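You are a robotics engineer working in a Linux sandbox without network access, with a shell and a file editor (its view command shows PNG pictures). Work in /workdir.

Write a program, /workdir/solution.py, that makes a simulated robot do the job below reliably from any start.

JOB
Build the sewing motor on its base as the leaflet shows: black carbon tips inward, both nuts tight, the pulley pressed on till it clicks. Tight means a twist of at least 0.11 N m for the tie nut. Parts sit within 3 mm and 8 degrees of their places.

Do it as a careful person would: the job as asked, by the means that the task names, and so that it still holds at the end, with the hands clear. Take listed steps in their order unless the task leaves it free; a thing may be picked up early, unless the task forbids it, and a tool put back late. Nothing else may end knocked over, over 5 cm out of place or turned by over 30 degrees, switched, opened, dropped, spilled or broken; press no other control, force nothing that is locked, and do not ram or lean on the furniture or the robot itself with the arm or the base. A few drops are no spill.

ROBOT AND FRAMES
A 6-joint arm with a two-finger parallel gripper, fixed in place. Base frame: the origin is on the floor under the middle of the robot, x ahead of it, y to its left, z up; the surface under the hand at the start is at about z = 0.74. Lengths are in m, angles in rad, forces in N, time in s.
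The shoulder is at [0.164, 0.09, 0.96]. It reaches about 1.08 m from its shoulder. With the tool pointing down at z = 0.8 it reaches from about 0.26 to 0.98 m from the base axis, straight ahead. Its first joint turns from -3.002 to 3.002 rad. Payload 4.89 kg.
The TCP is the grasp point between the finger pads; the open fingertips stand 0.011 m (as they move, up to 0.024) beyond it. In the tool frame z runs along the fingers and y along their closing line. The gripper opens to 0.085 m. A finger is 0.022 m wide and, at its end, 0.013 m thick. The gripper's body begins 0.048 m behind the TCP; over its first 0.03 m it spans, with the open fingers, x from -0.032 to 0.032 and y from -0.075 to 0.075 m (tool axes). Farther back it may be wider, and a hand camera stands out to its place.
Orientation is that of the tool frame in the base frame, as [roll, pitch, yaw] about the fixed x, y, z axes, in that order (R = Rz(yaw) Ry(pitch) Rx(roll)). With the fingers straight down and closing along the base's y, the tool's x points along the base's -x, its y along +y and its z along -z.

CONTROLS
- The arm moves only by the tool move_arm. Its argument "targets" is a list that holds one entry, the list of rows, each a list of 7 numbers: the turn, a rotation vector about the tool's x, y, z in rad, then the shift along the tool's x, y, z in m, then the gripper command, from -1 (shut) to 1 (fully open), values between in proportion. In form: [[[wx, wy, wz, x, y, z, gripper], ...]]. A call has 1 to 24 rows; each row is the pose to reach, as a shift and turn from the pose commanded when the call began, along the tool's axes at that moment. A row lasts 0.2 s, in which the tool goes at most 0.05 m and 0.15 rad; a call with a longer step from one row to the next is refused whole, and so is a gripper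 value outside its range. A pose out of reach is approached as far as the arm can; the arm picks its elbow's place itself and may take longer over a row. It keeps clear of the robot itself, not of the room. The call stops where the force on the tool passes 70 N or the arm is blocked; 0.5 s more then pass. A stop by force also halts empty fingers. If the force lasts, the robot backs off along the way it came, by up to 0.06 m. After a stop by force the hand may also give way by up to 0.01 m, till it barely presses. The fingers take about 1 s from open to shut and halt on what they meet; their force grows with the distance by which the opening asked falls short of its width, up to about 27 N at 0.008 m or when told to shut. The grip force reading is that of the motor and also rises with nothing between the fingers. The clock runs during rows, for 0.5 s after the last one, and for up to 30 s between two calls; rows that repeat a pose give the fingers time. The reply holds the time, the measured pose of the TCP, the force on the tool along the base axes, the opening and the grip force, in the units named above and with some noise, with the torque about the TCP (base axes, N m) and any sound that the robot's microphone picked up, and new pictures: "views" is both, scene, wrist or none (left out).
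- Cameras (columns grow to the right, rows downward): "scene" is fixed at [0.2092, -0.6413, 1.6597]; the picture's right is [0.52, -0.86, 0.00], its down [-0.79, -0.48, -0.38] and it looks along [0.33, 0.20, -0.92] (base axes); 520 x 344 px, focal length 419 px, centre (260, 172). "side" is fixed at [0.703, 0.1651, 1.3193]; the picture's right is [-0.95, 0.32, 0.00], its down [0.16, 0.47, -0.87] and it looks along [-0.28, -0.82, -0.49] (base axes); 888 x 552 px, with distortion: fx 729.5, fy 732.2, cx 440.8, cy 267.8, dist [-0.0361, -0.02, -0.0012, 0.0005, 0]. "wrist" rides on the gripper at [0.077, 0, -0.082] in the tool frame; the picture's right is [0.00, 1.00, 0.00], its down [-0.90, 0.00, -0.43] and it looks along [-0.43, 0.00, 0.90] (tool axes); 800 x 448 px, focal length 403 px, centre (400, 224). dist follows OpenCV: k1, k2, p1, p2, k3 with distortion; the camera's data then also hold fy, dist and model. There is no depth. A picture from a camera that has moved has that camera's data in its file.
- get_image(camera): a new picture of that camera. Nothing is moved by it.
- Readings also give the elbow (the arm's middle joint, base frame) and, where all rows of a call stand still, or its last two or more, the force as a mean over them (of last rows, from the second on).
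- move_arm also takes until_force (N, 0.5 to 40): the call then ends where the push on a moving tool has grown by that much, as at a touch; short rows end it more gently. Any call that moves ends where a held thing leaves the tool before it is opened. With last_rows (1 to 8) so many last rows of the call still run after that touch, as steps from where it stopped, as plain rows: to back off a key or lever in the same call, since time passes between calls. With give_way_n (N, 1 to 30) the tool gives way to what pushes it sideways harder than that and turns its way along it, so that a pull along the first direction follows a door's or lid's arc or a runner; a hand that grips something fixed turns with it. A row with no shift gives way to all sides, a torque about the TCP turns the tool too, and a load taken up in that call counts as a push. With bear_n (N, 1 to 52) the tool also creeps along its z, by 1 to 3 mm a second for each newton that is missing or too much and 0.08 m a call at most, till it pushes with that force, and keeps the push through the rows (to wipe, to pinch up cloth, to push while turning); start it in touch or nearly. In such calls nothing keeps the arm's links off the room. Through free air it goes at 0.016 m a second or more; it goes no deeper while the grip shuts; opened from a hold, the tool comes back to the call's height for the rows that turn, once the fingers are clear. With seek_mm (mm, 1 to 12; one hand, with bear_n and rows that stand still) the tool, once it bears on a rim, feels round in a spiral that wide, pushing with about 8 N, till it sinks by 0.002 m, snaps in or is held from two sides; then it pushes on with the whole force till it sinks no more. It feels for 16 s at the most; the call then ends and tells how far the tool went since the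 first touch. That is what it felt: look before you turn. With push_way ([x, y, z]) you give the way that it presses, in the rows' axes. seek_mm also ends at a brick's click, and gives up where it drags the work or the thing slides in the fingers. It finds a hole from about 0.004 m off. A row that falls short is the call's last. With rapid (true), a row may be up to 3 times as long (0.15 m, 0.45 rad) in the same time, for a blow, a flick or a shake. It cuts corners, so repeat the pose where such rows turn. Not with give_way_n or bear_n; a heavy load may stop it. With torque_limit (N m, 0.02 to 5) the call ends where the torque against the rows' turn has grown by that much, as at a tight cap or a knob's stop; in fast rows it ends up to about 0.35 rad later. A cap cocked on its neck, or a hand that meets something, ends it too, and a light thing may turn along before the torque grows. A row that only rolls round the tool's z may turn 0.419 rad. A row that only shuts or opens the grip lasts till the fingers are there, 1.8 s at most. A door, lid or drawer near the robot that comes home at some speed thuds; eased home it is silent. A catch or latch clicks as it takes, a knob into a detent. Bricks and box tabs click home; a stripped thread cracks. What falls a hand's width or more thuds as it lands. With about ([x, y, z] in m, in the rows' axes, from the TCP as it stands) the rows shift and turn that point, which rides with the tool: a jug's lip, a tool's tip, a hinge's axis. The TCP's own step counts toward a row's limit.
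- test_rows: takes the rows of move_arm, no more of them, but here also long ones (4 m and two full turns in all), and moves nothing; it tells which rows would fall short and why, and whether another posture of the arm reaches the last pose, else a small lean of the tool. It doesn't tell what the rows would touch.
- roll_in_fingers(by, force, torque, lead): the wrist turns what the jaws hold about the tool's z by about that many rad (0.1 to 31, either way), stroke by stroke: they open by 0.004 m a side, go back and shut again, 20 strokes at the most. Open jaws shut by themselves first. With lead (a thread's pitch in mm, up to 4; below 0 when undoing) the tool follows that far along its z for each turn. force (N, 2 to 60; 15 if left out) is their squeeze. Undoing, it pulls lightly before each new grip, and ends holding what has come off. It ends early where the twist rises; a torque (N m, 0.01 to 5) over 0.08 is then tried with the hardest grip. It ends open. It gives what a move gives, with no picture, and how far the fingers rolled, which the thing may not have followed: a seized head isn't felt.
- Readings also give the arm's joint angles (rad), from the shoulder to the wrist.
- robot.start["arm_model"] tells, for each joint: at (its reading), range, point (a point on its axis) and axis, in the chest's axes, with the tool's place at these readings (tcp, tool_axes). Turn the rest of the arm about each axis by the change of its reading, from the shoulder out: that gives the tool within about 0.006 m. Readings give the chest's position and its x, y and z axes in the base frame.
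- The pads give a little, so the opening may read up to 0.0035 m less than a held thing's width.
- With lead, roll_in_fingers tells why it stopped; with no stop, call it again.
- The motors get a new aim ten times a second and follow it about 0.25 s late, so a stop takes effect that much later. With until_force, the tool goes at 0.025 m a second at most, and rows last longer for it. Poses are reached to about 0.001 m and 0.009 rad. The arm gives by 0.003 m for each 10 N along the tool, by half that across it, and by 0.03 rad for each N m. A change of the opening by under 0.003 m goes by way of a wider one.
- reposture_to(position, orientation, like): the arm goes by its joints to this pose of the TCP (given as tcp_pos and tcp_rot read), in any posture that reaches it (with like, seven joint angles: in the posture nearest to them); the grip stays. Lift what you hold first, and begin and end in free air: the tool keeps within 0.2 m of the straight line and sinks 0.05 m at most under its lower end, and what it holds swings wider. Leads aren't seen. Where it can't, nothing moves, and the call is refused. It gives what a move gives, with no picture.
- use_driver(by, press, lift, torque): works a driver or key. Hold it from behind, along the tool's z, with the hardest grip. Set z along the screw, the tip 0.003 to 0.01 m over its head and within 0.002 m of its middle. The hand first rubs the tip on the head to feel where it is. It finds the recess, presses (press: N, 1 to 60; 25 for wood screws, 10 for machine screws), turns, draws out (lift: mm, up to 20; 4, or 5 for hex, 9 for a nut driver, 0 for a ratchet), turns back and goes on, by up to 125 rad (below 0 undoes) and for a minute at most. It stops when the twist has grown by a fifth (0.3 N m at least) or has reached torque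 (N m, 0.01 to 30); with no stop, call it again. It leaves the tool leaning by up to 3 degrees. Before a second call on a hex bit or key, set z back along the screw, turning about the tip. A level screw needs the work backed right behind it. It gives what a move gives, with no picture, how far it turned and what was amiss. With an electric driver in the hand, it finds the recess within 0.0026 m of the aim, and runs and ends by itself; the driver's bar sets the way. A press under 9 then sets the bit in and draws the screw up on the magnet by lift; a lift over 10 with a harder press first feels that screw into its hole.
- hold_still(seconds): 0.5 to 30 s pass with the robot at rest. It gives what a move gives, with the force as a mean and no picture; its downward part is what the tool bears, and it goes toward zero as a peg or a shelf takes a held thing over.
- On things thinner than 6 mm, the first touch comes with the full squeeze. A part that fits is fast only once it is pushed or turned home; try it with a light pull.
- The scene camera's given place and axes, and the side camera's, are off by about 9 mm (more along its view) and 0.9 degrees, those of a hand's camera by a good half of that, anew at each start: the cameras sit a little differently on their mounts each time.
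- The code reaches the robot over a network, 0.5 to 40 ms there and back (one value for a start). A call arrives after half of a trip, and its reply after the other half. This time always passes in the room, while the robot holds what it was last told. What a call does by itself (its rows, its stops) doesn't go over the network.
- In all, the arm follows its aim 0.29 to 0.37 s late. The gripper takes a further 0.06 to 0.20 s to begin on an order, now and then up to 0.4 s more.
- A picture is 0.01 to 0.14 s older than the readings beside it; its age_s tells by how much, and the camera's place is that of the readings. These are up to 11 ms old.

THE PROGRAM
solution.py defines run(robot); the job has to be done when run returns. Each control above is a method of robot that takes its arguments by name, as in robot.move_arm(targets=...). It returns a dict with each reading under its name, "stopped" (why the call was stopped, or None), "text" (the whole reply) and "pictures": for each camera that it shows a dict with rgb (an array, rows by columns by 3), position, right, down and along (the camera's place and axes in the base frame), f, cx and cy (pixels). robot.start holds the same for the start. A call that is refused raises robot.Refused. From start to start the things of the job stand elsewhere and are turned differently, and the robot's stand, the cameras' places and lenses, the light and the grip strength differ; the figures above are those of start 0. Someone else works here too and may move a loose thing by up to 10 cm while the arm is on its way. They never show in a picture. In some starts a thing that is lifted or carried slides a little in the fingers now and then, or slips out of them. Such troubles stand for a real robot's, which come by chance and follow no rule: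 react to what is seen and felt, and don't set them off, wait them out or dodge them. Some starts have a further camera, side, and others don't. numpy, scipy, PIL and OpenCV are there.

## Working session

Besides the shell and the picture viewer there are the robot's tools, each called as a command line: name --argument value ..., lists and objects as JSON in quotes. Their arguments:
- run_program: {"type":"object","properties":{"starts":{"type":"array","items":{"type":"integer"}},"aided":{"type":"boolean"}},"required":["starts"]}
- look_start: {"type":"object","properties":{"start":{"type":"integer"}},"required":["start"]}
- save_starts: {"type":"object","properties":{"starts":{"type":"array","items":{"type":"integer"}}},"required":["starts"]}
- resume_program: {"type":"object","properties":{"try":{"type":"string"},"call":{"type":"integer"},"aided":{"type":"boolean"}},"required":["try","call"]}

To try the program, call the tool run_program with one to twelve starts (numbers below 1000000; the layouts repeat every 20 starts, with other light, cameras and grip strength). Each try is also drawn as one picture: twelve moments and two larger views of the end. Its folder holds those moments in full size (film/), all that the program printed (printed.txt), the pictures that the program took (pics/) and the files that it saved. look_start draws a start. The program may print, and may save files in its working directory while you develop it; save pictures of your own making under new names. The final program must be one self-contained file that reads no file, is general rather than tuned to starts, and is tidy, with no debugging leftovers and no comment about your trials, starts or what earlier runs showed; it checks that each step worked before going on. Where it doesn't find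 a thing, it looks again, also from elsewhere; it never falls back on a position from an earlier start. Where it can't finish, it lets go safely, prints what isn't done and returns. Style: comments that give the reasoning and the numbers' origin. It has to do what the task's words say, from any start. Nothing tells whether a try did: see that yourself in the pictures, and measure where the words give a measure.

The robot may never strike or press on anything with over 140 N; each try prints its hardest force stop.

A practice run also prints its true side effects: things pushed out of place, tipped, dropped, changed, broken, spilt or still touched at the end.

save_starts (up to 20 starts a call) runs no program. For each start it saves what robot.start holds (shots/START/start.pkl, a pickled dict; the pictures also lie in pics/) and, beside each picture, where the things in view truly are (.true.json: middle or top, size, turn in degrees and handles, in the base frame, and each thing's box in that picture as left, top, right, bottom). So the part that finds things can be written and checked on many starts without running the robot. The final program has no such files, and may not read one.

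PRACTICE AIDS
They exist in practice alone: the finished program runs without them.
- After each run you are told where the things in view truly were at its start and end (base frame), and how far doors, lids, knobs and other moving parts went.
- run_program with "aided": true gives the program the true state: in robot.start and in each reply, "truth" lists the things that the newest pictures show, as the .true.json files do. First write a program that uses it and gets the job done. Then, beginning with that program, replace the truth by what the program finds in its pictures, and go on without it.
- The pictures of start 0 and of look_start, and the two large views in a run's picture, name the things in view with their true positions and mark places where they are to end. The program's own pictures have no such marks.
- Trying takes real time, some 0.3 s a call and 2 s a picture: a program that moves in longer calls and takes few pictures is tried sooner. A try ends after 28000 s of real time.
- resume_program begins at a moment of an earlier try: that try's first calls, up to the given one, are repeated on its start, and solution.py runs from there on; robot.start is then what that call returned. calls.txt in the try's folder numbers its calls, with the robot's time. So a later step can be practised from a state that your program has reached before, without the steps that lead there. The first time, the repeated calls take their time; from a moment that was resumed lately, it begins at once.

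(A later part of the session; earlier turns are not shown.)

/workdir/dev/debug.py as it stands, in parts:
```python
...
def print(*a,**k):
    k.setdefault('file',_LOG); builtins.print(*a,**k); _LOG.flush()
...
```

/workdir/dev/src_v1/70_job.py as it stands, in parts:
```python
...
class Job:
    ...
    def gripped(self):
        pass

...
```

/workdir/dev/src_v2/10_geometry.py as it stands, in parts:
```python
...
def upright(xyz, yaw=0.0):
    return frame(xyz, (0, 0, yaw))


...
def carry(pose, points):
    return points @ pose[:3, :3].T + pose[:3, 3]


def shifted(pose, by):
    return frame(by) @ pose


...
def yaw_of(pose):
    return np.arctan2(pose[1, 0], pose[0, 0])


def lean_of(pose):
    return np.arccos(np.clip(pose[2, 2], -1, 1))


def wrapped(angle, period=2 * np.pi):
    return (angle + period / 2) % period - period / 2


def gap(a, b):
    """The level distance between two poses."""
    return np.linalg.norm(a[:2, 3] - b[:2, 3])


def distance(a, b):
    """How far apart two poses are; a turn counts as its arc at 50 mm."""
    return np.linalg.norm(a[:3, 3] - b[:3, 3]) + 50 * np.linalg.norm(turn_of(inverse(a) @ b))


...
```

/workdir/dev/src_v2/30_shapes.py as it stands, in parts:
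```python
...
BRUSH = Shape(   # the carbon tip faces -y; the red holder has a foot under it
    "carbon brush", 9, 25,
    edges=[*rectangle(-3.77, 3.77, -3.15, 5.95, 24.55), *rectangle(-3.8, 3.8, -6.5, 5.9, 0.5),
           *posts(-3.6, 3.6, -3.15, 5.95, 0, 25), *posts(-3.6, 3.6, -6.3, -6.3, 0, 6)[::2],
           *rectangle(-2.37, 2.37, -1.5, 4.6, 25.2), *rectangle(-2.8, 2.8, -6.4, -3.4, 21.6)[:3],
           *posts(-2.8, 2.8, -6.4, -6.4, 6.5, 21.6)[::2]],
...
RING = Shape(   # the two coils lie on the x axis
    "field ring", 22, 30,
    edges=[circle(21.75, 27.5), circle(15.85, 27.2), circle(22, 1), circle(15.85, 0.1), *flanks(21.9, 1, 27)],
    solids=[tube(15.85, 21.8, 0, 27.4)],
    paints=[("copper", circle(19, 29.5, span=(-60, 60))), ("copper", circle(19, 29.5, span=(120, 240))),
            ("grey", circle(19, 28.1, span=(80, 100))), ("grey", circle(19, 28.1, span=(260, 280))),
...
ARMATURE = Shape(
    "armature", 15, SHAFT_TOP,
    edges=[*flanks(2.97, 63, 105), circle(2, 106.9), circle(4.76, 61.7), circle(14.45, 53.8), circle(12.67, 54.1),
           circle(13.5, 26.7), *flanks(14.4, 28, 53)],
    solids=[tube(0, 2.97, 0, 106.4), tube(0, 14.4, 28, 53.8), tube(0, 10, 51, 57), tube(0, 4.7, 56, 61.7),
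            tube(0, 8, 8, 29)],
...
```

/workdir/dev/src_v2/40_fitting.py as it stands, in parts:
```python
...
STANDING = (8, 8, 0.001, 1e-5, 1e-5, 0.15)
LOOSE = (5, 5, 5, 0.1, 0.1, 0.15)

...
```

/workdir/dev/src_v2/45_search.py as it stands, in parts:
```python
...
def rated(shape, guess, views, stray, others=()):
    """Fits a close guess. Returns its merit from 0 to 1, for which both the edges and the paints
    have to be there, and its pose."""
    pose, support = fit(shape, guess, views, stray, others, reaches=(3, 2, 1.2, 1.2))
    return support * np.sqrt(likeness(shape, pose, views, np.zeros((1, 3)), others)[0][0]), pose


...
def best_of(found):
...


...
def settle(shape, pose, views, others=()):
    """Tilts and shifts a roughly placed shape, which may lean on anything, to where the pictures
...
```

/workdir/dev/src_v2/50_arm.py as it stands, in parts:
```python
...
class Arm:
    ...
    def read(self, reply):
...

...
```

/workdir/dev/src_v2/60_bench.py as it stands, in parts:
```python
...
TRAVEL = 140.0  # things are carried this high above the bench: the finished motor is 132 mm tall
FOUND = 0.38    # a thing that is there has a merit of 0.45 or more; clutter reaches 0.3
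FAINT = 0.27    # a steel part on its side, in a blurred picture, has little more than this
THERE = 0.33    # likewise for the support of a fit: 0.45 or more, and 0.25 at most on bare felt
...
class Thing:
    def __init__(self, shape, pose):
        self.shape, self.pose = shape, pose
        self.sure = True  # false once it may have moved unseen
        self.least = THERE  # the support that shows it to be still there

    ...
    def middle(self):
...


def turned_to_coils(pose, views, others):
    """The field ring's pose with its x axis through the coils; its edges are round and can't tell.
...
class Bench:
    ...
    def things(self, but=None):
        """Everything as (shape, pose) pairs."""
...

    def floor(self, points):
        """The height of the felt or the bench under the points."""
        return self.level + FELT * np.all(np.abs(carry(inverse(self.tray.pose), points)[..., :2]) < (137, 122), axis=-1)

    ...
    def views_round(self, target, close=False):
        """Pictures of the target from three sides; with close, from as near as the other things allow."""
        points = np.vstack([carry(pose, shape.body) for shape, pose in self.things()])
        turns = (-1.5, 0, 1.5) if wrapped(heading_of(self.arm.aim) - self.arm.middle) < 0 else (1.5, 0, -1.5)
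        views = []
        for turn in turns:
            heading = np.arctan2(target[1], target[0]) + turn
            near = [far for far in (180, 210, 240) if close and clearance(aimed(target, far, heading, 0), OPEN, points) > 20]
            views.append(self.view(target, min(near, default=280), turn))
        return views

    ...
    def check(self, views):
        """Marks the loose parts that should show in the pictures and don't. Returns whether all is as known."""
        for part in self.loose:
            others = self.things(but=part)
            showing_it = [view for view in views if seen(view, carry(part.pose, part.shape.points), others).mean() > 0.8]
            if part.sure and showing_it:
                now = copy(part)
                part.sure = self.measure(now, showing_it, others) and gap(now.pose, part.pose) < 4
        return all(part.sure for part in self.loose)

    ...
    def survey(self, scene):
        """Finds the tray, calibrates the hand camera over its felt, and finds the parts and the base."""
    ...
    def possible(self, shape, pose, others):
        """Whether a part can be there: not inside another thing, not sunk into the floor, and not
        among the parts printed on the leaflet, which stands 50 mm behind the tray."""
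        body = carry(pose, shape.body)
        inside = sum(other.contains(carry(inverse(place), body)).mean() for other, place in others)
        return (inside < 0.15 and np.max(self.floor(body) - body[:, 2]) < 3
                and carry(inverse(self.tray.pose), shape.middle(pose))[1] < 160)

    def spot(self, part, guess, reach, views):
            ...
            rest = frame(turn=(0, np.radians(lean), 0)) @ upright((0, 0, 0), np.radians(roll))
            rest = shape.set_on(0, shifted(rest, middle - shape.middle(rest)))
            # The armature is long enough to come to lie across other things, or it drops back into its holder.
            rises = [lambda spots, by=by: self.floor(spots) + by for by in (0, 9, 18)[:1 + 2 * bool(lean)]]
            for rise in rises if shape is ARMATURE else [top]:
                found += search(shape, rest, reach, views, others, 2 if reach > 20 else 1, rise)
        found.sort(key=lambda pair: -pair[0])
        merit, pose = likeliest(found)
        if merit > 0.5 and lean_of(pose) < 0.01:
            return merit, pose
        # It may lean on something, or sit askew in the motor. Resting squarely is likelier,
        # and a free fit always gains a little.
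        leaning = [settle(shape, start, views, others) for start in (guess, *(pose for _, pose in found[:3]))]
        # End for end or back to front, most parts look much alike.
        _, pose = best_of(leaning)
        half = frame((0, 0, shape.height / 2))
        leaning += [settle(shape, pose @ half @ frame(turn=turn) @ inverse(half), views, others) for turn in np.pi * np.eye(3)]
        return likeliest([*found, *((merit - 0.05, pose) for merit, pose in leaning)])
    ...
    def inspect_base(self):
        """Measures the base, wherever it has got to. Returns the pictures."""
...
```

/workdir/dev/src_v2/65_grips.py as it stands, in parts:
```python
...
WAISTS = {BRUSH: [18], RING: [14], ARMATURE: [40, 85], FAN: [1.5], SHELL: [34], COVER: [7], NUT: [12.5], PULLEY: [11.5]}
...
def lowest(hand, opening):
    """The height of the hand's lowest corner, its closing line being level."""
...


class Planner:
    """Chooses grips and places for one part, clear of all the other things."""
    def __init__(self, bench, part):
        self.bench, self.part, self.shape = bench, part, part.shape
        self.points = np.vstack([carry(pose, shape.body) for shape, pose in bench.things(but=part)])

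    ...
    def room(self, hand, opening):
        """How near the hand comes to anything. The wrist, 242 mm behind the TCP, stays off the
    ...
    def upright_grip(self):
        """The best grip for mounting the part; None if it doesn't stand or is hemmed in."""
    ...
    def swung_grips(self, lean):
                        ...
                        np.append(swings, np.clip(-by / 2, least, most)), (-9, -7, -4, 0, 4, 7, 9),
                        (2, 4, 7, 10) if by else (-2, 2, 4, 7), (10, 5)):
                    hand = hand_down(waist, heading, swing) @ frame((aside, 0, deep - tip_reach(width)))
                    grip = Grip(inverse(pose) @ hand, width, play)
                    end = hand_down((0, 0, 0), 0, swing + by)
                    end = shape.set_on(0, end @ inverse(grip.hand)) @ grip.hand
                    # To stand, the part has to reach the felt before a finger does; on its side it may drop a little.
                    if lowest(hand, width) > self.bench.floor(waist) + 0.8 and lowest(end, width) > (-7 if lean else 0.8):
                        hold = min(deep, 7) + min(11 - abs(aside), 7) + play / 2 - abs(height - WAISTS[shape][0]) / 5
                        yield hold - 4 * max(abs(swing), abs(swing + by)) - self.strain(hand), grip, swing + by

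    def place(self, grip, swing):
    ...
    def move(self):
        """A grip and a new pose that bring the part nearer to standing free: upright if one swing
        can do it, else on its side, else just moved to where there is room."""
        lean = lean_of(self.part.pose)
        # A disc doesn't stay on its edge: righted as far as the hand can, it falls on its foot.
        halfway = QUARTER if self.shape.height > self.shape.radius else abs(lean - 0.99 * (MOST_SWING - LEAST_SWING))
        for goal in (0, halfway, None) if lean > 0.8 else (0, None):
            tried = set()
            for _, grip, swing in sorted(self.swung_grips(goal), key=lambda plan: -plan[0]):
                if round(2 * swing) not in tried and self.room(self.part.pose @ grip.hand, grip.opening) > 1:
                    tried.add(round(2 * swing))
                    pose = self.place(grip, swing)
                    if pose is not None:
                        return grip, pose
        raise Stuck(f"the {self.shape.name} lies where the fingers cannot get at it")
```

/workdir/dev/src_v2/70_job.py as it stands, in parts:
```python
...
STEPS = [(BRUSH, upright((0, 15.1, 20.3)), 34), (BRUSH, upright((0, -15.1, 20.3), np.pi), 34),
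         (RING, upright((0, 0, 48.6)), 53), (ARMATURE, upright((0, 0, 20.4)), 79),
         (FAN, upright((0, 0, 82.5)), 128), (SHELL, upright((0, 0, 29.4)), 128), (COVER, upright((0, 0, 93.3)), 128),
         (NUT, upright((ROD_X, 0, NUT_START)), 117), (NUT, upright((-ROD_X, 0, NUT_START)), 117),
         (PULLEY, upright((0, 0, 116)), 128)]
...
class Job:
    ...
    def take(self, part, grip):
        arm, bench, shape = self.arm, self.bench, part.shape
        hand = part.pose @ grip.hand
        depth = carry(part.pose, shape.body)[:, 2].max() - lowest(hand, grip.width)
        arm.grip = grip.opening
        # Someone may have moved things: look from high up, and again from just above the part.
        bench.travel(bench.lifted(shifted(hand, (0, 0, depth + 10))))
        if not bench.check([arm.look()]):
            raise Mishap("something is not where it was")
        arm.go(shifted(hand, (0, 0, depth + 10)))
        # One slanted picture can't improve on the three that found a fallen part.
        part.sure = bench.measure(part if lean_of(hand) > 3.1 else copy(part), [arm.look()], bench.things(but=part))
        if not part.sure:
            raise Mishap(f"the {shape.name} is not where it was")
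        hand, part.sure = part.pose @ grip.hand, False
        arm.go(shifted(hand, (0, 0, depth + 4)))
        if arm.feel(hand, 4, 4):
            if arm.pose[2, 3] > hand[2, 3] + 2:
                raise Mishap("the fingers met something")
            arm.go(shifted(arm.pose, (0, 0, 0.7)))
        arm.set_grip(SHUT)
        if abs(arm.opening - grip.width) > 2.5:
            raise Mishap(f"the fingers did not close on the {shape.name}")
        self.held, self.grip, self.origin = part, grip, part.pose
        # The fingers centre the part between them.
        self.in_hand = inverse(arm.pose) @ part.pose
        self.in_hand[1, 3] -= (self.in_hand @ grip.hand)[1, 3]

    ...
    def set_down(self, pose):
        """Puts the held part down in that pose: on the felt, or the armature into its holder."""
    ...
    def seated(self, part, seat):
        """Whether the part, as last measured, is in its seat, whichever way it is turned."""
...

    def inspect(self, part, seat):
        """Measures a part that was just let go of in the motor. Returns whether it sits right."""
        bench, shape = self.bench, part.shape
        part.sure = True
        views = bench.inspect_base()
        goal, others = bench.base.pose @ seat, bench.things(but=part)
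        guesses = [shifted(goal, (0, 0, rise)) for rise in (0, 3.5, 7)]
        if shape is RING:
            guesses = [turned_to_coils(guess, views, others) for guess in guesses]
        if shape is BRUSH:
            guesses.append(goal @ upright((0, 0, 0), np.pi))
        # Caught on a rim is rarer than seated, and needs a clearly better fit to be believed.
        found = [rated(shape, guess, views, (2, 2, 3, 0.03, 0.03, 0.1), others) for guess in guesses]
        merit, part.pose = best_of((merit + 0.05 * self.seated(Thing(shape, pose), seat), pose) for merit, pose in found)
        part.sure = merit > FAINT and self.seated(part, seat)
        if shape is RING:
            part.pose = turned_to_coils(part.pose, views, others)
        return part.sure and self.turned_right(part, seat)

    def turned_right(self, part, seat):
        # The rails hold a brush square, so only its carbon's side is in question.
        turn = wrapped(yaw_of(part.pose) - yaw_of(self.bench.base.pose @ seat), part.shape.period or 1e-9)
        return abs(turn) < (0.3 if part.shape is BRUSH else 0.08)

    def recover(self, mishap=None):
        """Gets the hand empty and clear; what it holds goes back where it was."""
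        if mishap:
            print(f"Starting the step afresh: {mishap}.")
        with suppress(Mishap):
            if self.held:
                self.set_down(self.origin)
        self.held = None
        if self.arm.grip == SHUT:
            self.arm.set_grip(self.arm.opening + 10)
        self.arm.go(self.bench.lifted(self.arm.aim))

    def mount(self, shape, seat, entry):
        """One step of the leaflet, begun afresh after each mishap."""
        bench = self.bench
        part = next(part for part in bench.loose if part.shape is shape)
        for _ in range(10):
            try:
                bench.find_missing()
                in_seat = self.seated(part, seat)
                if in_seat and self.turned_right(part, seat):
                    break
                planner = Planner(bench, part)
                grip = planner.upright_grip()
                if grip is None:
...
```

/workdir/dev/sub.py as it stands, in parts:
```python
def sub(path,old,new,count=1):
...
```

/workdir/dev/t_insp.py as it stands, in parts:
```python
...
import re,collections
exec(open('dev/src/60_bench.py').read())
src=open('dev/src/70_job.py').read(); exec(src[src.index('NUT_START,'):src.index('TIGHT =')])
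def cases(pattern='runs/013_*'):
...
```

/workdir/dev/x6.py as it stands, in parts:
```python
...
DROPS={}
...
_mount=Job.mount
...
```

View /workdir/v/a.png

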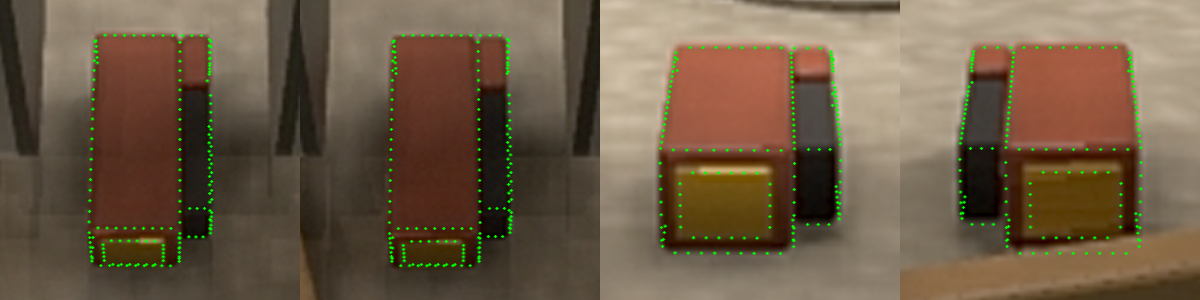

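```bash
cd /workdir/dev && cat > /tmp/e.py <<'EOF'
exec(open('/workdir/dev/sub.py').read())
s=open('src/70_job.py').read(); i=s.index('    def inspect(self'); j=s.index('    def recover(self')
s=s[:i]+'''    def turned_right(self, part, seat):
        # The rails hold a brush square, so only its carbon's side is in question.
        turn = wrapped(yaw_of(part.pose) - yaw_of(self.bench.base.pose @ seat), part.shape.period or 1e-9)
        return abs(turn) < (0.3 if part.shape is BRUSH else 0.08)

    def inspect(self, part, seat):
        """Measures a part that was just let go of in the motor. Returns whether it sits right."""
        bench, shape = self.bench, part.shape
        part.sure = True
        views = bench.inspect_base()
        goal, others = bench.base.pose @ seat, bench.things(but=part)
        if shape is RING:
            goal = turned_to_coils(goal, views, others)
        # The seat is weighed against the part being caught on a rim, askew or back to front.
        # It was felt to go in, so those need a clearly better fit to be believed.
        rivals = [settle(shape, shifted(goal, (0, 0, rise)), views, others) for rise in (0, 7)]
        if shape is BRUSH:
            rivals.append(rated(shape, goal @ upright((0, 0, 0), np.pi), views, SNUG, others))
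        merit, pose = rated(shape, goal, views, SNUG, others)
        _, part.pose = best_of([(merit + 0.1, pose), *rivals])
        part.sure = merit > FAINT and self.seated(part, seat)
        return part.sure and self.turned_right(part, seat)

'''+s[j:]
open('src/70_job.py','w').write(s)
sub('src/40_fitting.py','LOOSE = (5','SNUG = (0.5, 0.5, 0.25, 0.02, 0.02, 0.1)\nLOOSE = (5')
sub('src/70_job.py','for _ in range(10):','for _ in range(15):')
sub('src/70_job.py','''        hand, part.sure = part.pose @ grip.hand, False
''','''        hand, part.sure = part.pose @ grip.hand, False
        part.gripped.append(hand)
''')
sub('src/60_bench.py','''        self.least = THERE''','''        self.gripped = []  # the hand's pose at each attempt to take it
        self.least = THERE''')
sub('src/65_grips.py','''                if round(2 * swing) not in tried and self.room(self.part.pose @ grip.hand, grip.opening) > 1:
''','''                hand = self.part.pose @ grip.hand
                # Where the part lies just as it did before an attempt, that grip has failed.
                fresh = all(distance(hand, before) > 8 for before in self.part.gripped)
                if round(2 * swing) not in tried and fresh and self.room(hand, grip.opening) > 1:
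''')
sub('src/65_grips.py','''                        hold = min(deep, 7) + min(11 - abs(aside), 7) + play / 2 - abs(height - WAISTS[shape][0]) / 5
''','''                        hold = min(deep, 7) + min(11 - abs(aside), 7) + play / 2 - abs(height - WAISTS[shape][0]) / 5
                        hold -= 15 * (body[:, 2].max() - lowest(hand, width) < 3.5)  # the tips ride over so low an edge
''')
sub('src/65_grips.py','np.vstack([carry(pose, shape.body) for shape, pose in bench.things(but=part)])','bench.obstacles(but=part)')
sub('src/60_bench.py','''        points = np.vstack([carry(pose, shape.body) for shape, pose in self.things()])
''','''        points = self.obstacles()
''')
sub('src/60_bench.py','''    def floor(self, points):''','''    def obstacles(self, but=None):
        """Points all through everything, and on the leaflet."""
        x, z = np.mgrid[-450:100:10, 0:270:10].reshape(2, -1)
        leaflet = carry(self.tray.pose, np.column_stack([x, LEAFLET_FOOT + 0.7 * z, z]))
        return np.vstack([leaflet, *(carry(pose, shape.body) for shape, pose in self.things(but))])

    def floor(self, points):''')
sub('src/60_bench.py','''FOUND = 0.38 ''','''LEAFLET_FOOT = 180.0  # the leaflet stands about this far behind the tray's middle and leans back by 35 degrees
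FOUND = 0.38 ''')
sub('src/60_bench.py','''and not
        among the parts printed on the leaflet, which stands 50 mm behind the tray."""''','''and not
        among the parts printed on the leaflet."""''')
sub('src/60_bench.py','shape.middle(pose))[1] < 160)','shape.middle(pose))[1] < LEAFLET_FOOT + 15)')
sub('src/60_bench.py','''        if merit > 0.5 and lean_of(pose) < 0.01:
''','''        if merit > 0.5 and (lean_of(pose) < 0.01 or reach > 20):
''')
sub('src/60_bench.py','gap(now.pose, part.pose) < 4','gap(now.pose, part.pose) < 6')
EOF
python /tmp/e.py; cat > x7.py <<'EOF'

def _build(self):
    bench=self.bench; bench.survey(self.arm.reply["pictures"]["scene"])
    part=next(p for p in bench.loose if p.shape is ARMATURE); shape,seat,entry=STEPS[3]
    for k in range(6):
        if self.arm.reply['time']>900: break
        DROPS.clear()
        _mount(self,shape,seat,entry); print('MOUNTED'); builtins.print('mounted')
        bench.built.pop(); bench.loose.append(part); part.sure=True
        self.take(part,Planner(bench,part).upright_grip()); self.set_down(bench.holder.pose@upright((0,0,0),yaw_of(part.pose)-yaw_of(bench.holder.pose)))
Job.build=_build
EOF
cd ..; dev/build.sh dev/x6.py dev/x7.py; python dev/t_plan.py 1 12 2>&1 | tail -22 | cut -c1-150
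```

```text
1701 solution.py
Traceback (most recent call last):
  File "/workdir/dev/t_plan.py", line 10, in <module>
    b=bench_of(rng.choice(['runs/014_start3','runs/014_start4','runs/014_start17']),11)
  File "<string>", line 6, in bench_of
  File "<string>", line 37, in rec_of
FileNotFoundError: [Errno 2] No such file or directory: 'runs/014_start4/view011.pk'
```

```bash
cd /workdir; sed -i "s#'runs/014_start3','runs/014_start4','runs/014_start17'#'runs/016_start3','runs/016_start5','runs/016_start7'#" dev/t_plan.py; cat dev/t_plan.py | head -40; (python dev/t_plan.py 1 16 2>&1 | tail -22 | cut -c1-170)
```

```text
__name__='x'
exec(open('dev/t_spot.py').read())
import collections
rng=np.random.default_rng(int(sys.argv[1])); N=int(sys.argv[2]); order=[BRUSH,RING,ARMATURE,FAN,SHELL,COVER,NUT,PULLEY]
for shape in order:
  if len(sys.argv)>3 and shape.name.split()[-1] not in sys.argv[3:]: continue
  for lean,roll in RESTS[shape]:
    res=[]; t=time.time()
    for i in range(N):
        b=bench_of(rng.choice(['runs/016_start3','runs/016_start5','runs/016_start7']),11)
        b.loose=[p for p in b.loose if order.index(p.shape)>=order.index(shape)]
        part=rng.choice([p for p in b.loose if p.shape is shape]); o=part.pose[:3,3].copy(); pts=np.vstack([carry(p,s.body) for s,p in b.things(but=part)]); tree=cKDTree(pts)
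        for _ in range(200):
            rest=upright((0,0,0),rng.uniform(0,7))@frame(turn=(0,np.radians(lean),0))@upright((0,0,0),np.radians(roll))
            mid=o+np.r_[rng.normal(0,45 if shape is ARMATURE else 22,2),0]; pose=shape.set_on(b.floor(mid),shifted(rest,mid-shape.middle(rest)))
            if tree.query(carry(pose,shape.body))[0].min()>1.8: break
        part.pose=pose; k=0; start=carry(inverse(b.tray.pose),mid)[:2].round()
        try:
            while k<5 and Planner(b,part).upright_grip() is None:
                g,part.pose=Planner(b,part).move(); k+=1
                if shape.height<shape.radius and lean_of(part.pose)<1.45: part.pose=upright((*part.middle[:2],b.level+FELT))
        except Stuck: k=f'X{k}{start}'
        res.append(k)
    print(shape.name,lean,roll,*res,f'{(time.time()-t)/N:.1f}s',flush=True)
Still running in the background as job /tmp/bash_jobs.1000/cb7f8f0ec10f (pid 2275).
```

```bash
cd /workdir; ls; ls dev dev/src runs; cat /tmp/bash_jobs.1000/cb7f8f0ec10f/stdout 2>/dev/null | tail -40; cat /tmp/bash_jobs.1000/cb7f8f0ec10f/rc; ps aux | grep t_plan | head; wc dev/src/*
```

```text
dev
pics
runs
shots
solution.py
start0
v
dev:
ba0.py
build.sh
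cal0.npy
crop.py
debug.py
e1.py
e2.py
e3.py
e4.py
e5.py
geo.py
lg.sh
lg2.sh
lib0.py
load.py
look.py
m1.py
m2.py
mont.py
notes.py
poses006.pk
src
src_v0
src_v1
src_v2
sub.py
t_bias.py
t_cal.py
t_cal2.py
t_cal3.py
t_cal4.py
t_col.py
t_env.py
t_fit.py
t_insp.py
t_insp2.py
t_insp3.py
t_plan.py
t_ring.py
t_search.py
t_slide2.py
t_slides.py
t_spot.py
t_spot2.py
t_tray.py
t_truth.py
t_wb.py
t_wb2.py
tune.py
x1.py
x2.py
x3.py
x4.py
x5.py
x6.py
x7.py

dev/src:
10_geometry.py
20_camera.py
30_shapes.py
40_fitting.py
45_search.py
50_arm.py
60_bench.py
65_grips.py
70_job.py

runs:
013_start10
013_start11
013_start12
013_start13
013_start14
013_start15
013_start16
013_start5
013_start6
013_start7
013_start8
013_start9
015_start1
015_start17
015_start18
015_start19
015_start3
015_start4
016_start0
016_start1
016_start11
016_start12
016_start13
016_start15
016_start16
016_start19
016_start2
016_start3
016_start5
016_start7
018_start23
018_start25
018_start26
018_start27
018_start30
018_start32
018_start33
018_start34
018_start35
018_start37
__name__='x'
exec(open('dev/t_spot.py').read())
import collections
rng=np.random.default_rng(int(sys.argv[1])); N=int(sys.argv[2]); order=[BRUSH,RING,ARMATURE,FAN,SHELL,COVER,NUT,PULLEY]
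for shape in order:
  if len(sys.argv)>3 and shape.name.split()[-1] not in sys.argv[3:]: continue
  for lean,roll in RESTS[shape]:
    res=[]; t=time.time()
    for i in range(N):
        b=bench_of(rng.choice(['runs/016_start3','runs/016_start5','runs/016_start7']),11)
        b.loose=[p for p in b.loose if order.index(p.shape)>=order.index(shape)]
        part=rng.choice([p for p in b.loose if p.shape is shape]); o=part.pose[:3,3].copy(); pts=np.vstack([carry(p,s.body) for s,p in b.things(but=part)]); tree=cKDTree(pts)
        for _ in range(200):
            rest=upright((0,0,0),rng.uniform(0,7))@frame(turn=(0,np.radians(lean),0))@upright((0,0,0),np.radians(roll))
            mid=o+np.r_[rng.normal(0,45 if shape is ARMATURE else 22,2),0]; pose=shape.set_on(b.floor(mid),shifted(rest,mid-shape.middle(rest)))
            if tree.query(carry(pose,shape.body))[0].min()>1.8: break
        part.pose=pose; k=0; start=carry(inverse(b.tray.pose),mid)[:2].round()
        try:
            while k<5 and Planner(b,part).upright_grip() is None:
                g,part.pose=Planner(b,part).move(); k+=1
                if shape.height<shape.radius and lean_of(part.pose)<1.45: part.pose=upright((*part.middle[:2],b.level+FELT))
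        except Stuck: k=f'X{k}{start}'
        res.append(k)
    print(shape.name,lean,roll,*res,f'{(time.time()-t)/N:.1f}s',flush=True)
agent     2308  0.0  0.0   4320  2624 ?        S    17:51   0:00 grep t_plan
   88   305  2168 dev/src/10_geometry.py
  129   827  6740 dev/src/20_camera.py
  205  1593 11590 dev/src/30_shapes.py
   81   602  4264 dev/src/40_fitting.py
  173  1201  9477 dev/src/45_search.py
  160   982  8090 dev/src/50_arm.py
  265  1809 14436 dev/src/60_bench.py
  160  1246  9234 dev/src/65_grips.py
  311  1678 14698 dev/src/70_job.py
 1572 10243 80697 totalcat: /tmp/bash_jobs.1000/cb7f8f0ec10f/rc: No such file or directory
```

```bash
cd /workdir; cat dev/src/10_geometry.py dev/src/20_camera.py dev/src/30_shapes.py
```

```text
import itertools
import re
from contextlib import suppress
from copy import copy

import cv2
import numpy as np
from scipy.optimize import least_squares
from scipy.spatial import cKDTree
from scipy.spatial.transform import Rotation

BENCH_Z = 740.0  # the bench top, as the task gives it
FELT = 5.5       # the tray's felt lies this far above the bench
QUARTER = np.pi / 2


# ---------------------------------------------------------------- frames

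def frame(xyz=(0, 0, 0), turn=(0, 0, 0)):
    """A 4 x 4 pose from a shift and a rotation vector."""
    pose = np.eye(4)
    pose[:3, :3] = Rotation.from_rotvec(turn).as_matrix()
    pose[:3, 3] = xyz
    return pose


def upright(xyz, yaw=0.0):
    return frame(xyz, (0, 0, yaw))


def inverse(pose):
    return np.linalg.inv(pose)


def carry(pose, points):
    return points @ pose[:3, :3].T + pose[:3, 3]


def shifted(pose, by):
    return frame(by) @ pose


def turn_of(pose):
    return Rotation.from_matrix(pose[:3, :3]).as_rotvec()


def yaw_of(pose):
    return np.arctan2(pose[1, 0], pose[0, 0])


def lean_of(pose):
    return np.arccos(np.clip(pose[2, 2], -1, 1))


def wrapped(angle, period=2 * np.pi):
    return (angle + period / 2) % period - period / 2


def gap(a, b):
    """The level distance between two poses."""
    return np.linalg.norm(a[:2, 3] - b[:2, 3])


def distance(a, b):
    """How far apart two poses are; a turn counts as its arc at 50 mm."""
    return np.linalg.norm(a[:3, 3] - b[:3, 3]) + 50 * np.linalg.norm(turn_of(inverse(a) @ b))


def between(a, b, share):
    step = inverse(a) @ b
    return a @ frame(share * step[:3, 3], share * turn_of(step))


def hand_down(xyz, heading, swing=0.0):
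    """Fingers down with the camera looking along the heading; swing tips the fingers that way."""
    return upright(xyz, heading) @ frame(turn=(0, np.pi - swing, 0))


def heading_of(hand):
    return np.arctan2(-hand[0, 1], hand[1, 1])


def tip_reach(opening):
    """How far the fingertips stand beyond the TCP. They swing on 57 mm links, from the
    task's 11 mm when open to its 24 mm when shut."""
    return 24.25 - 57.15 + np.sqrt(57.15 ** 2 - (opening / 2 - 5.9) ** 2)


# ---------------------------------------------------------------- the hand camera

CAMERA_IN_HAND = frame((76.9, 0, -81.0), Rotation.from_euler("xyz", (-0.445, 0, QUARTER)).as_rotvec())


class View:
    """A picture with its camera's pose, corrected for the error of the mount."""

    def __init__(self, picture, opening, mount):
        self.rgb = np.asarray(picture["rgb"], np.uint8)
        self.f = np.array([picture["f"], picture.get("fy", picture["f"])], float)
        self.centre = np.array([picture["cx"], picture["cy"]], float) - 0.5
        if picture.get("dist") is not None:
            lens = np.array([[self.f[0], 0, self.centre[0]], [0, self.f[1], self.centre[1]], [0, 0, 1]])
            self.rgb = cv2.undistort(self.rgb, lens, np.asarray(picture["dist"], float))
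        axes = np.column_stack([picture["right"], picture["down"], picture["along"]])
        self.given = frame(1000 * np.asarray(picture["position"]), Rotation.from_matrix(axes).as_rotvec())
        self.pose = self.given @ mount
        self.hand, self.opening = self.given @ inverse(CAMERA_IN_HAND), opening
        # The root evens out contrast, so that edges on the black parts count too.
        self.tone = cv2.GaussianBlur((self.rgb.astype(np.float32) / 255) ** 0.7, (0, 0), 0.6)
        self.balance = np.ones(3)  # gains that take out the colour cast
        self.layers = None  # colour and edge maps, made when a search needs them

    @property
    def eye(self):
        return self.pose[:3, 3]

    def project(self, points, pose=None):
        pose = self.pose if pose is None else pose
        local = (points - pose[:3, 3]) @ pose[:3, :3]
        return local[..., :2] / np.maximum(local[..., 2:], 1.0) * self.f + self.centre

    def holds(self, pixels, margin=3):
        size = np.array(self.rgb.shape[1::-1])
        return np.all((pixels > margin) & (pixels < size - 1 - margin), axis=-1)

    def pad_colour(self):
        """The colour of the fingers' pads, which serve as a grey card."""
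        spots = np.array(list(itertools.product((-6, -3, 0, 3, 6), (-self.opening / 2, self.opening / 2), range(-15, 6, 5))))
        return sample(self.rgb, self.project(carry(self.hand, spots))[None])[0].mean(axis=0)

    def hidden_by_hand(self, points):
        """Whether the line of sight to each point runs through a finger or its links."""
        eye = carry(inverse(self.hand), self.eye)
        ray = carry(inverse(self.hand), points) - eye
        tip, half = tip_reach(self.opening), self.opening / 2
        # A finger is 22 mm wide and 13 thick; the wider links begin 33 mm behind its tip.
        blocks = [((-11.5, half + 0.3, -60), (11.5, half + 15, tip + 0.5)),
                  ((-20, half + 2, -90), (20, 76, tip - 33)),
                  ((-33, -1, -120), (33, 76, -48))]
        hidden = np.zeros(points.shape[:-1], bool)
        for (low, high), side in itertools.product(blocks, ((1, 1, 1), (1, -1, 1))):
            ends = np.stack([(np.multiply(corner, side) - eye) / (ray + 1e-9) for corner in (low, high)])
            enter, leave = ends.min(0).max(-1), ends.max(0).min(-1)
            hidden |= (enter < leave) & (enter < 1) & (leave > 0)
        return hidden

    def on_level(self, pixels, z, pose):
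        """Where the rays through these pixels meet the level z."""
        way = np.column_stack([(pixels - self.centre) / self.f, np.ones(len(pixels))]) @ pose[:3, :3].T
        return pose[:3, 3] + way * ((z - pose[2, 3]) / way[:, 2:])


def sample(image, pixels):
    """Bilinear samples at a two-dimensional array of pixels."""
    pixels = pixels.astype(np.float32)
    return cv2.remap(image, pixels[..., 0], pixels[..., 1], cv2.INTER_LINEAR, borderMode=cv2.BORDER_REPLICATE)


def shared_specks(views):
    """For each two pictures, the pixels of the felt's specks that show in both."""
    sift = cv2.SIFT_create(2500, contrastThreshold=0.008)
    specks = []
    for view in views:
        keys, marks = sift.detectAndCompute(cv2.cvtColor(view.rgb, cv2.COLOR_RGB2GRAY), None)
        # SIFT doubles the picture first, which puts its points a quarter pixel too far on.
        specks.append((np.array([key.pt for key in keys]) - 0.25, marks))
    pairs = []
    for i, j in itertools.combinations(range(len(views)), 2):
        if min(len(specks[i][0]), len(specks[j][0])) < 20:
            continue
        matches = [m for m, second in cv2.BFMatcher().knnMatch(specks[i][1], specks[j][1], k=2)
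                   if m.distance < 0.75 * second.distance]
        if len(matches) < 20:
            continue
        here, there = specks[i][0][[m.queryIdx for m in matches]], specks[j][0][[m.trainIdx for m in matches]]
        # The fingers ride with the camera and the floor is far off: keep what lies near the
        # felt's level, and of that the largest set on one plane.
        apart = (views[i].on_level(here, BENCH_Z + FELT, views[i].given)
                 - views[j].on_level(there, BENCH_Z + FELT, views[j].given))
        near = np.flatnonzero(np.linalg.norm(apart, axis=1) < 35)
        if len(near) < 20:
            continue
        _, flat = cv2.findHomography(here[near], there[near], cv2.RANSAC, 0.8)
        keep = near[flat.ravel() > 0]
        if len(keep) >= 20:
            keep = keep[np.linspace(0, len(keep) - 1, min(len(keep), 80)).astype(int)]
            pairs.append((i, j, here[keep], there[keep]))
    return pairs


def calibrate(views):
    """The error of the camera's mount, from pictures of the felt with the hand turned and tipped.

    A speck falls on the same spot of the felt from every side only if the mount is right.
    Returns the correction, the bench's height and the median miss in pixels."""
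    pairs = shared_specks(views)
    if len({k for pair in pairs for k in pair[:2]}) < 5:
        return np.eye(4), BENCH_Z, np.inf

    def misses(x):
        mount, own = frame(x[:3], x[3:6] / 1000), x[7:].reshape(-1, 6)
        poses = [view.given @ mount @ frame(d[:3], d[3:] / 1000) for view, d in zip(views, own)]
        return np.concatenate([
            (views[j].project(views[i].on_level(here, BENCH_Z + FELT + x[6], poses[i]), poses[j]) - there).ravel()
            for i, j, here, there in pairs])

    def costs(x):
        # A speck may be off by 0.3 pixels and each picture's own pose by 0.12 mm and 0.6 mrad;
        # the task gives 5 mm and 9 mrad for the mount.
        miss = misses(x) / 0.3
        own = x[7:].reshape(-1, 6) / np.repeat([0.12, 0.6], 3)
        return np.concatenate([miss / (1 + (miss / 2) ** 2) ** 0.25, own.ravel(), x[:7] / (5, 5, 5, 9, 9, 9, 2)])

    x = least_squares(costs, np.zeros(7 + 6 * len(views)), max_nfev=30).x
    return frame(x[:3], x[3:6] / 1000), BENCH_Z + x[6], np.median(np.abs(misses(x)))


# ---------------------------------------------------------------- the shapes of the things
#
# Each shape has its origin in the middle of its foot. The sizes were measured in calibrated
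# close-up pictures. Edges are what a fit looks for, solids tell which of them are hidden, and
# paints are spots of a telling colour.

def circle(radius, z, x=0.0, span=(0, 360)):
    count = max(6, int(radius * np.radians(span[1] - span[0]) / (0.8 + radius / 25)))
    angles = np.radians(span[0] + (np.arange(count) + 0.5) * (span[1] - span[0]) / count)
    cos, sin = np.cos(angles), np.sin(angles)
    points = np.column_stack([x + radius * cos, radius * sin, np.full(count, z)])
    return points, np.column_stack([-sin, cos, 0 * sin]), np.zeros(count)


def line(start, end):
    start, way = np.array(start, float), np.subtract(end, start)
    length = np.linalg.norm(way)
    count = max(3, int(length / (0.8 + length / 50)))
    points = start + way * ((np.arange(count) + 1) / (count + 1))[:, None]
    return points, np.tile(way / length, (count, 1)), np.zeros(count)


def flanks(radius, z0, z1, x=0.0, slope=0.0):
    """The outline of an upright cylinder, or of a cone that widens by the slope. It is kept as
    points on the axis, each with the radius there, as its place depends on the eye."""
    points, tangents, _ = line((x, 0, z0), (x, 0, z1))
    return [(points, tangents + (slope, 0, 0), side * (radius + slope * (points[:, 2] - z0))) for side in (1, -1)]


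def rectangle(x0, x1, y0, y1, z):
    corners = [(x0, y0, z), (x1, y0, z), (x1, y1, z), (x0, y1, z)]
    return [line(corners[k - 1], corners[k]) for k in range(4)]


def posts(x0, x1, y0, y1, z0, z1):
    return [line((x, y, z0), (x, y, z1)) for x in (x0, x1) for y in (y0, y1)]


def tube(inner, outer, z0, z1, x=0.0, slope=0.0, wedge=None):
    """A solid of revolution, or with wedge only its two sectors that far round the x axis."""
    def inside(p):
        radius = np.hypot(p[..., 0] - x, p[..., 1])
        hit = (radius < outer + slope * (p[..., 2] - z0) - 0.25) & (p[..., 2] > z0 + 0.25) & (p[..., 2] < z1 - 0.25)
        hit &= radius > (inner + 0.25 if inner else -1)
        return hit if wedge is None else hit & (np.abs(p[..., 1]) < np.sin(np.radians(wedge)) * radius)
    return inside


def block(x0, x1, y0, y1, z0, z1):
    low, high = np.array([x0, y0, z0]) + 0.25, np.array([x1, y1, z1]) - 0.25
    return lambda p: np.all((p > low) & (p < high), axis=-1)


class Shape:
    def __init__(self, name, radius, height, edges, solids, paints, period=None):
        self.name, self.radius, self.height = name, radius, height
        self.points, self.tangents, self.bulge = (np.concatenate(column) for column in zip(*edges))
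        self.solids, self.paints = solids, paints
        self.period = period  # the turn after which it looks the same; None for a round thing
        # Points all through it, to keep the hand clear of it and to set it on a floor.
        grid = np.mgrid[-radius:radius:3, -radius:radius:3, 1:height:3].reshape(3, -1).T
        walls = [point + bulge * circle(10, 0)[0][::4] / 10 for point, bulge in zip(self.points, self.bulge) if bulge > 0]
        self.body = np.vstack([self.points[self.bulge == 0], *walls, grid[self.contains(grid)]])

    def middle(self, pose):
        return carry(pose, np.array([0, 0, self.height / 2]))

    def contains(self, points):
        return np.any([solid(points) for solid in self.solids], axis=0)

    def set_on(self, floor, pose):
        """The pose raised or lowered till the shape touches the floor."""
        return shifted(pose, (0, 0, floor - carry(pose, np.vstack([self.body, (0, 0, 0), (0, 0, self.height)]))[:, 2].min()))

    def outline(self, pose, eye):
        """Edge points and their directions in the shape's own frame, as seen from the eye."""
        points, tangents, flank = self.points.copy(), self.tangents.copy(), self.bulge != 0
        sight = carry(inverse(pose), eye) - points[flank]
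        bulge, slope, far = self.bulge[flank], tangents[flank, 0], np.hypot(*sight.T[:2]) + 1e-9
        # The line of sight grazes a flank at this angle round the axis.
        angle = np.arctan2(sight[:, 1], sight[:, 0]) + np.sign(bulge) * np.arccos(
            np.clip((np.abs(bulge) + slope * sight[:, 2]) / far, -1, 1))
        outward = np.column_stack([np.cos(angle), np.sin(angle)])
        points[flank, :2] += np.abs(bulge)[:, None] * outward
        tangents[flank, :2] = slope[:, None] * outward
        return points, tangents

    def hides(self, pose, points, eye):
        """Whether the line of sight to each point runs through this shape."""
        points, eye = carry(inverse(pose), points), carry(inverse(pose), eye)
        way = (eye - points) / np.linalg.norm(eye - points, axis=1, keepdims=True)
        # Only the lines that pass near the shape are followed step by step.
        miss = np.linalg.norm(np.cross(points - (0, 0, self.height / 2), way), axis=1)
        hidden = (miss < np.hypot(self.radius, self.height / 2) + 1) & ((points[:, 2] < self.height) | (way[:, 2] < 0))
        if hidden.any():
            path = points[hidden, None] + way[hidden, None] * np.r_[0.8:6:0.8, 6:130:2][:, None]
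            hit = (np.hypot(path[..., 0], path[..., 1]) < self.radius + 1) & (path[..., 2] < self.height + 1)
            hit[hit.copy()] = self.contains(path[hit])
            hidden[hidden.copy()] = hit.any(axis=1)
        return hidden


ROD_X, ROD_TOP = 38.0, 116.0   # the tie rods stand on the base's x axis
SIDES = (1, -1)

TRAY = Shape(
    "parts tray", 190, 10,
    edges=[*rectangle(-140, 140, -125, 125, 10), *rectangle(-134, 134, -119, 119, 10)],
    solids=[*(block(*sorted((s * 134, s * 140)), -125, 125, 0, 10) for s in SIDES),
            *(block(-140, 140, *sorted((s * 119, s * 125)), 0, 10) for s in SIDES)],
    paints=[("wood", side) for side in rectangle(-137, 137, -122, 122, 10.1)],
    period=np.pi)

BASE = Shape(
    "motor base", 76, ROD_TOP,
    edges=[*rectangle(-62, 62, -44, 44, 13.9), circle(8, 26.4), circle(3.7, 23.4),
           circle(27.9, 15.5), circle(27.9, 28.9),
           *(edge for s in SIDES for edge in (
               *rectangle(-8.35, 8.35, s * 28.65, s * 39.2, 22.2),
               *rectangle(4.5, 7.5, s * 8.1, s * 21.8, 28.15), *rectangle(-7.5, -4.5, s * 8.1, s * 21.8, 28.15),
               *flanks(2.35, 26, 113, s * ROD_X)))],
    solids=[block(-62, 62, -44, 44, 2, 13.9), tube(0, 27.9, 13, 20), tube(22.5, 27.9, 19, 28.9),
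            tube(22.5, 25, 27, 32.6), tube(16.5, 25, 19, 48, wedge=33), tube(22.5, 25, 47, 53, wedge=33),
            tube(3.8, 8, 19, 26.4), block(-44.5, -27, -7, 7, 13, 23), block(27, 44.5, -7, 7, 13, 23),
            *(block(x, x + 3, y, y + 13.7, 19, 28.15) for x in (-7.5, 4.5) for y in (-21.8, 8.1)),
            *(tube(0, 2.35, 22, ROD_TOP, s * ROD_X) for s in SIDES)],
    paints=[("brass", circle(6.5, 26.5)), ("black", circle(24, 32.7)),
            *(("grey", circle(48, 14, span=(at - 12, at + 12))) for at in (35, 145, 215, 325))],
    period=np.pi)

BRUSH = Shape(   # the carbon tip faces -y; the red holder has a foot under it
    "carbon brush", 9, 25,
    edges=[*rectangle(-3.77, 3.77, -3.15, 5.95, 24.55), *rectangle(-3.8, 3.8, -6.5, 5.9, 0.5),
           *posts(-3.6, 3.6, -3.15, 5.95, 0, 25), *posts(-3.6, 3.6, -6.3, -6.3, 0, 6)[::2],
           *rectangle(-2.37, 2.37, -1.5, 4.6, 25.2), *rectangle(-2.8, 2.8, -6.4, -3.4, 21.6)[:3],
           *posts(-2.8, 2.8, -6.4, -6.4, 6.5, 21.6)[::2]],
    solids=[block(-3.6, 3.6, -3.15, 5.9, 0, 24.55), block(-3.6, 3.6, -6.3, 0, 0, 6), block(-2.8, 2.8, -6.4, 0, 5, 21.6)],
    paints=[("brass", line((0, 0, 25.3), (0, 3, 25.3))), ("red", line((-3.9, 1.5, 3), (-3.9, 1.5, 22))),
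            ("red", line((3.9, 1.5, 3), (3.9, 1.5, 22))), ("red", line((0, 6.1, 3), (0, 6.1, 22))),
            ("black", line((0, -6.5, 8), (0, -6.5, 20))), ("black", line((-1.5, -5, 21.7), (1.5, -5, 21.7)))],
    period=2 * np.pi)

RING = Shape(   # the two coils lie on the x axis
    "field ring", 22, 30,
    edges=[circle(21.75, 27.5), circle(15.85, 27.2), circle(22, 1), circle(15.85, 0.1), *flanks(21.9, 1, 27)],
    solids=[tube(15.85, 21.8, 0, 27.4)],
    paints=[("copper", circle(19, 29.5, span=(-60, 60))), ("copper", circle(19, 29.5, span=(120, 240))),
            ("grey", circle(19, 28.1, span=(80, 100))), ("grey", circle(19, 28.1, span=(260, 280))),
            ("grey", circle(22.1, 14)), ("grey", circle(18.5, -0.1))],
    period=np.pi)

SHAFT_TOP = 107.0
ARMATURE = Shape(
    "armature", 15, SHAFT_TOP,
    edges=[*flanks(2.97, 63, 105), circle(2, 106.9), circle(4.76, 61.7), circle(14.45, 53.8), circle(12.67, 54.1),
           circle(13.5, 26.7), *flanks(14.4, 28, 53)],
    solids=[tube(0, 2.97, 0, 106.4), tube(0, 14.4, 28, 53.8), tube(0, 10, 51, 57), tube(0, 4.7, 56, 61.7),
            tube(0, 8, 8, 29)],
    paints=[("copper", circle(9, 58)), ("grey", circle(14.6, 40))])

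HOLDER = Shape(   # the wooden cup in which the armature stands on the tray
    "armature holder", 16, 23, edges=[circle(16, 22.5), circle(9, 22.5)], solids=[tube(9, 16, 0, 22.5)], paints=[])

FAN = Shape(
    "motor fan", 20, 13,
    edges=[circle(6.87, 12.5), circle(3.2, 12.9), circle(19.85, 1.6), *flanks(6.9, 2, 12.5)],
    solids=[tube(3.2, 6.87, 0, 12.6), tube(3.2, 19.85, 0, 1.6)],
    paints=[("steel", circle(5.2, 13.1)), ("steel", circle(15, 1.7)), ("steel", circle(15, -0.1))])

SHELL = Shape(   # only the label's pale stripe tells its foot from its top
    "motor shell", 28, 68,
    edges=[circle(27.85, 67.6), circle(25.5, 66.9), circle(28, 0.55), circle(25.55, 0.9), *flanks(28.1, 1, 67)],
    solids=[tube(25.55, 27.9, 0, 67.2)],
    paints=[("blue", circle(26.9, 68.1)), ("blue", circle(28.1, 56)), ("blue", circle(25.4, 50)),
            ("blue", circle(28.1, 6)), ("pale", circle(28.1, 16.3))])

COVER = Shape(   # the two ears lie on the x axis
    "end cover", 46, 21,
    edges=[circle(5.48, 21.05), circle(3.2, 21.15),
           *(edge for s, at in ((1, 0), (-1, 180)) for edge in (
               circle(27.9, 9.55, span=(at + 15, at + 165)), circle(27.9, 4.35, span=(at + 15, at + 165)),
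               circle(7.4, 9.45, s * ROD_X, (at - 130, at + 130)), circle(7.4, 4.25, s * ROD_X, (at - 130, at + 130)),
               circle(3.05, 9.85, s * ROD_X)))],
    solids=[tube(3.2, 27.9, 4.3, 9.6), tube(3.2, 9, 9, 21), tube(3.2, 25, 0, 5),
            *(tube(3.05, 7.4, 4.3, 9.5, s * ROD_X) for s in SIDES)],
    paints=[("brass", circle(4.4, 21.2)), ("black", circle(25, 10.1)),
            *(("black", circle(5.3, 10.1, s * ROD_X)) for s in SIDES)],
    period=np.pi)

NUT = Shape(
    "tie nut", 9.2, 17,
    edges=[circle(9.05, 16.3), circle(2.7, 17), circle(9.2, 8.9), circle(7.5, 0.15), circle(2.7, 0),
           *flanks(9.2, 9, 16.3), *flanks(6, 2, 9)],
    solids=[tube(2.7, 9.1, 8.9, 16.5), tube(2.7, 6, 0, 9), tube(2.7, 7.5, 0, 2)],
    paints=[("brass", circle(6, 17.1)), ("brass", circle(9.3, 12)), ("brass", circle(5, -0.1))])

PULLEY = Shape(   # a thin flange with the bore, the belt's groove, and a thick, closed top
    "belt pulley", 11, 16,
    edges=[circle(10.05, 15.9), circle(11, 9.9), circle(11, 2), circle(11.05, 0.1), circle(3, 0),
           *flanks(11, 9.9, 15), *flanks(11, 2, 5, slope=-4 / 3), *flanks(7, 7, 10, slope=4 / 3)],
    solids=[tube(0, 11, 9.9, 15), tube(0, 10.05, 14, 15.9), tube(0, 7, 0, 10), tube(0, 11, 0, 2),
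            tube(0, 11, 1.5, 5, slope=-8 / 7), tube(0, 7, 7, 10.5, slope=8 / 7)],
    paints=[("steel", circle(7, 16.1)), ("steel", circle(11.1, 12.5)), ("steel", circle(7, -0.1))])
```

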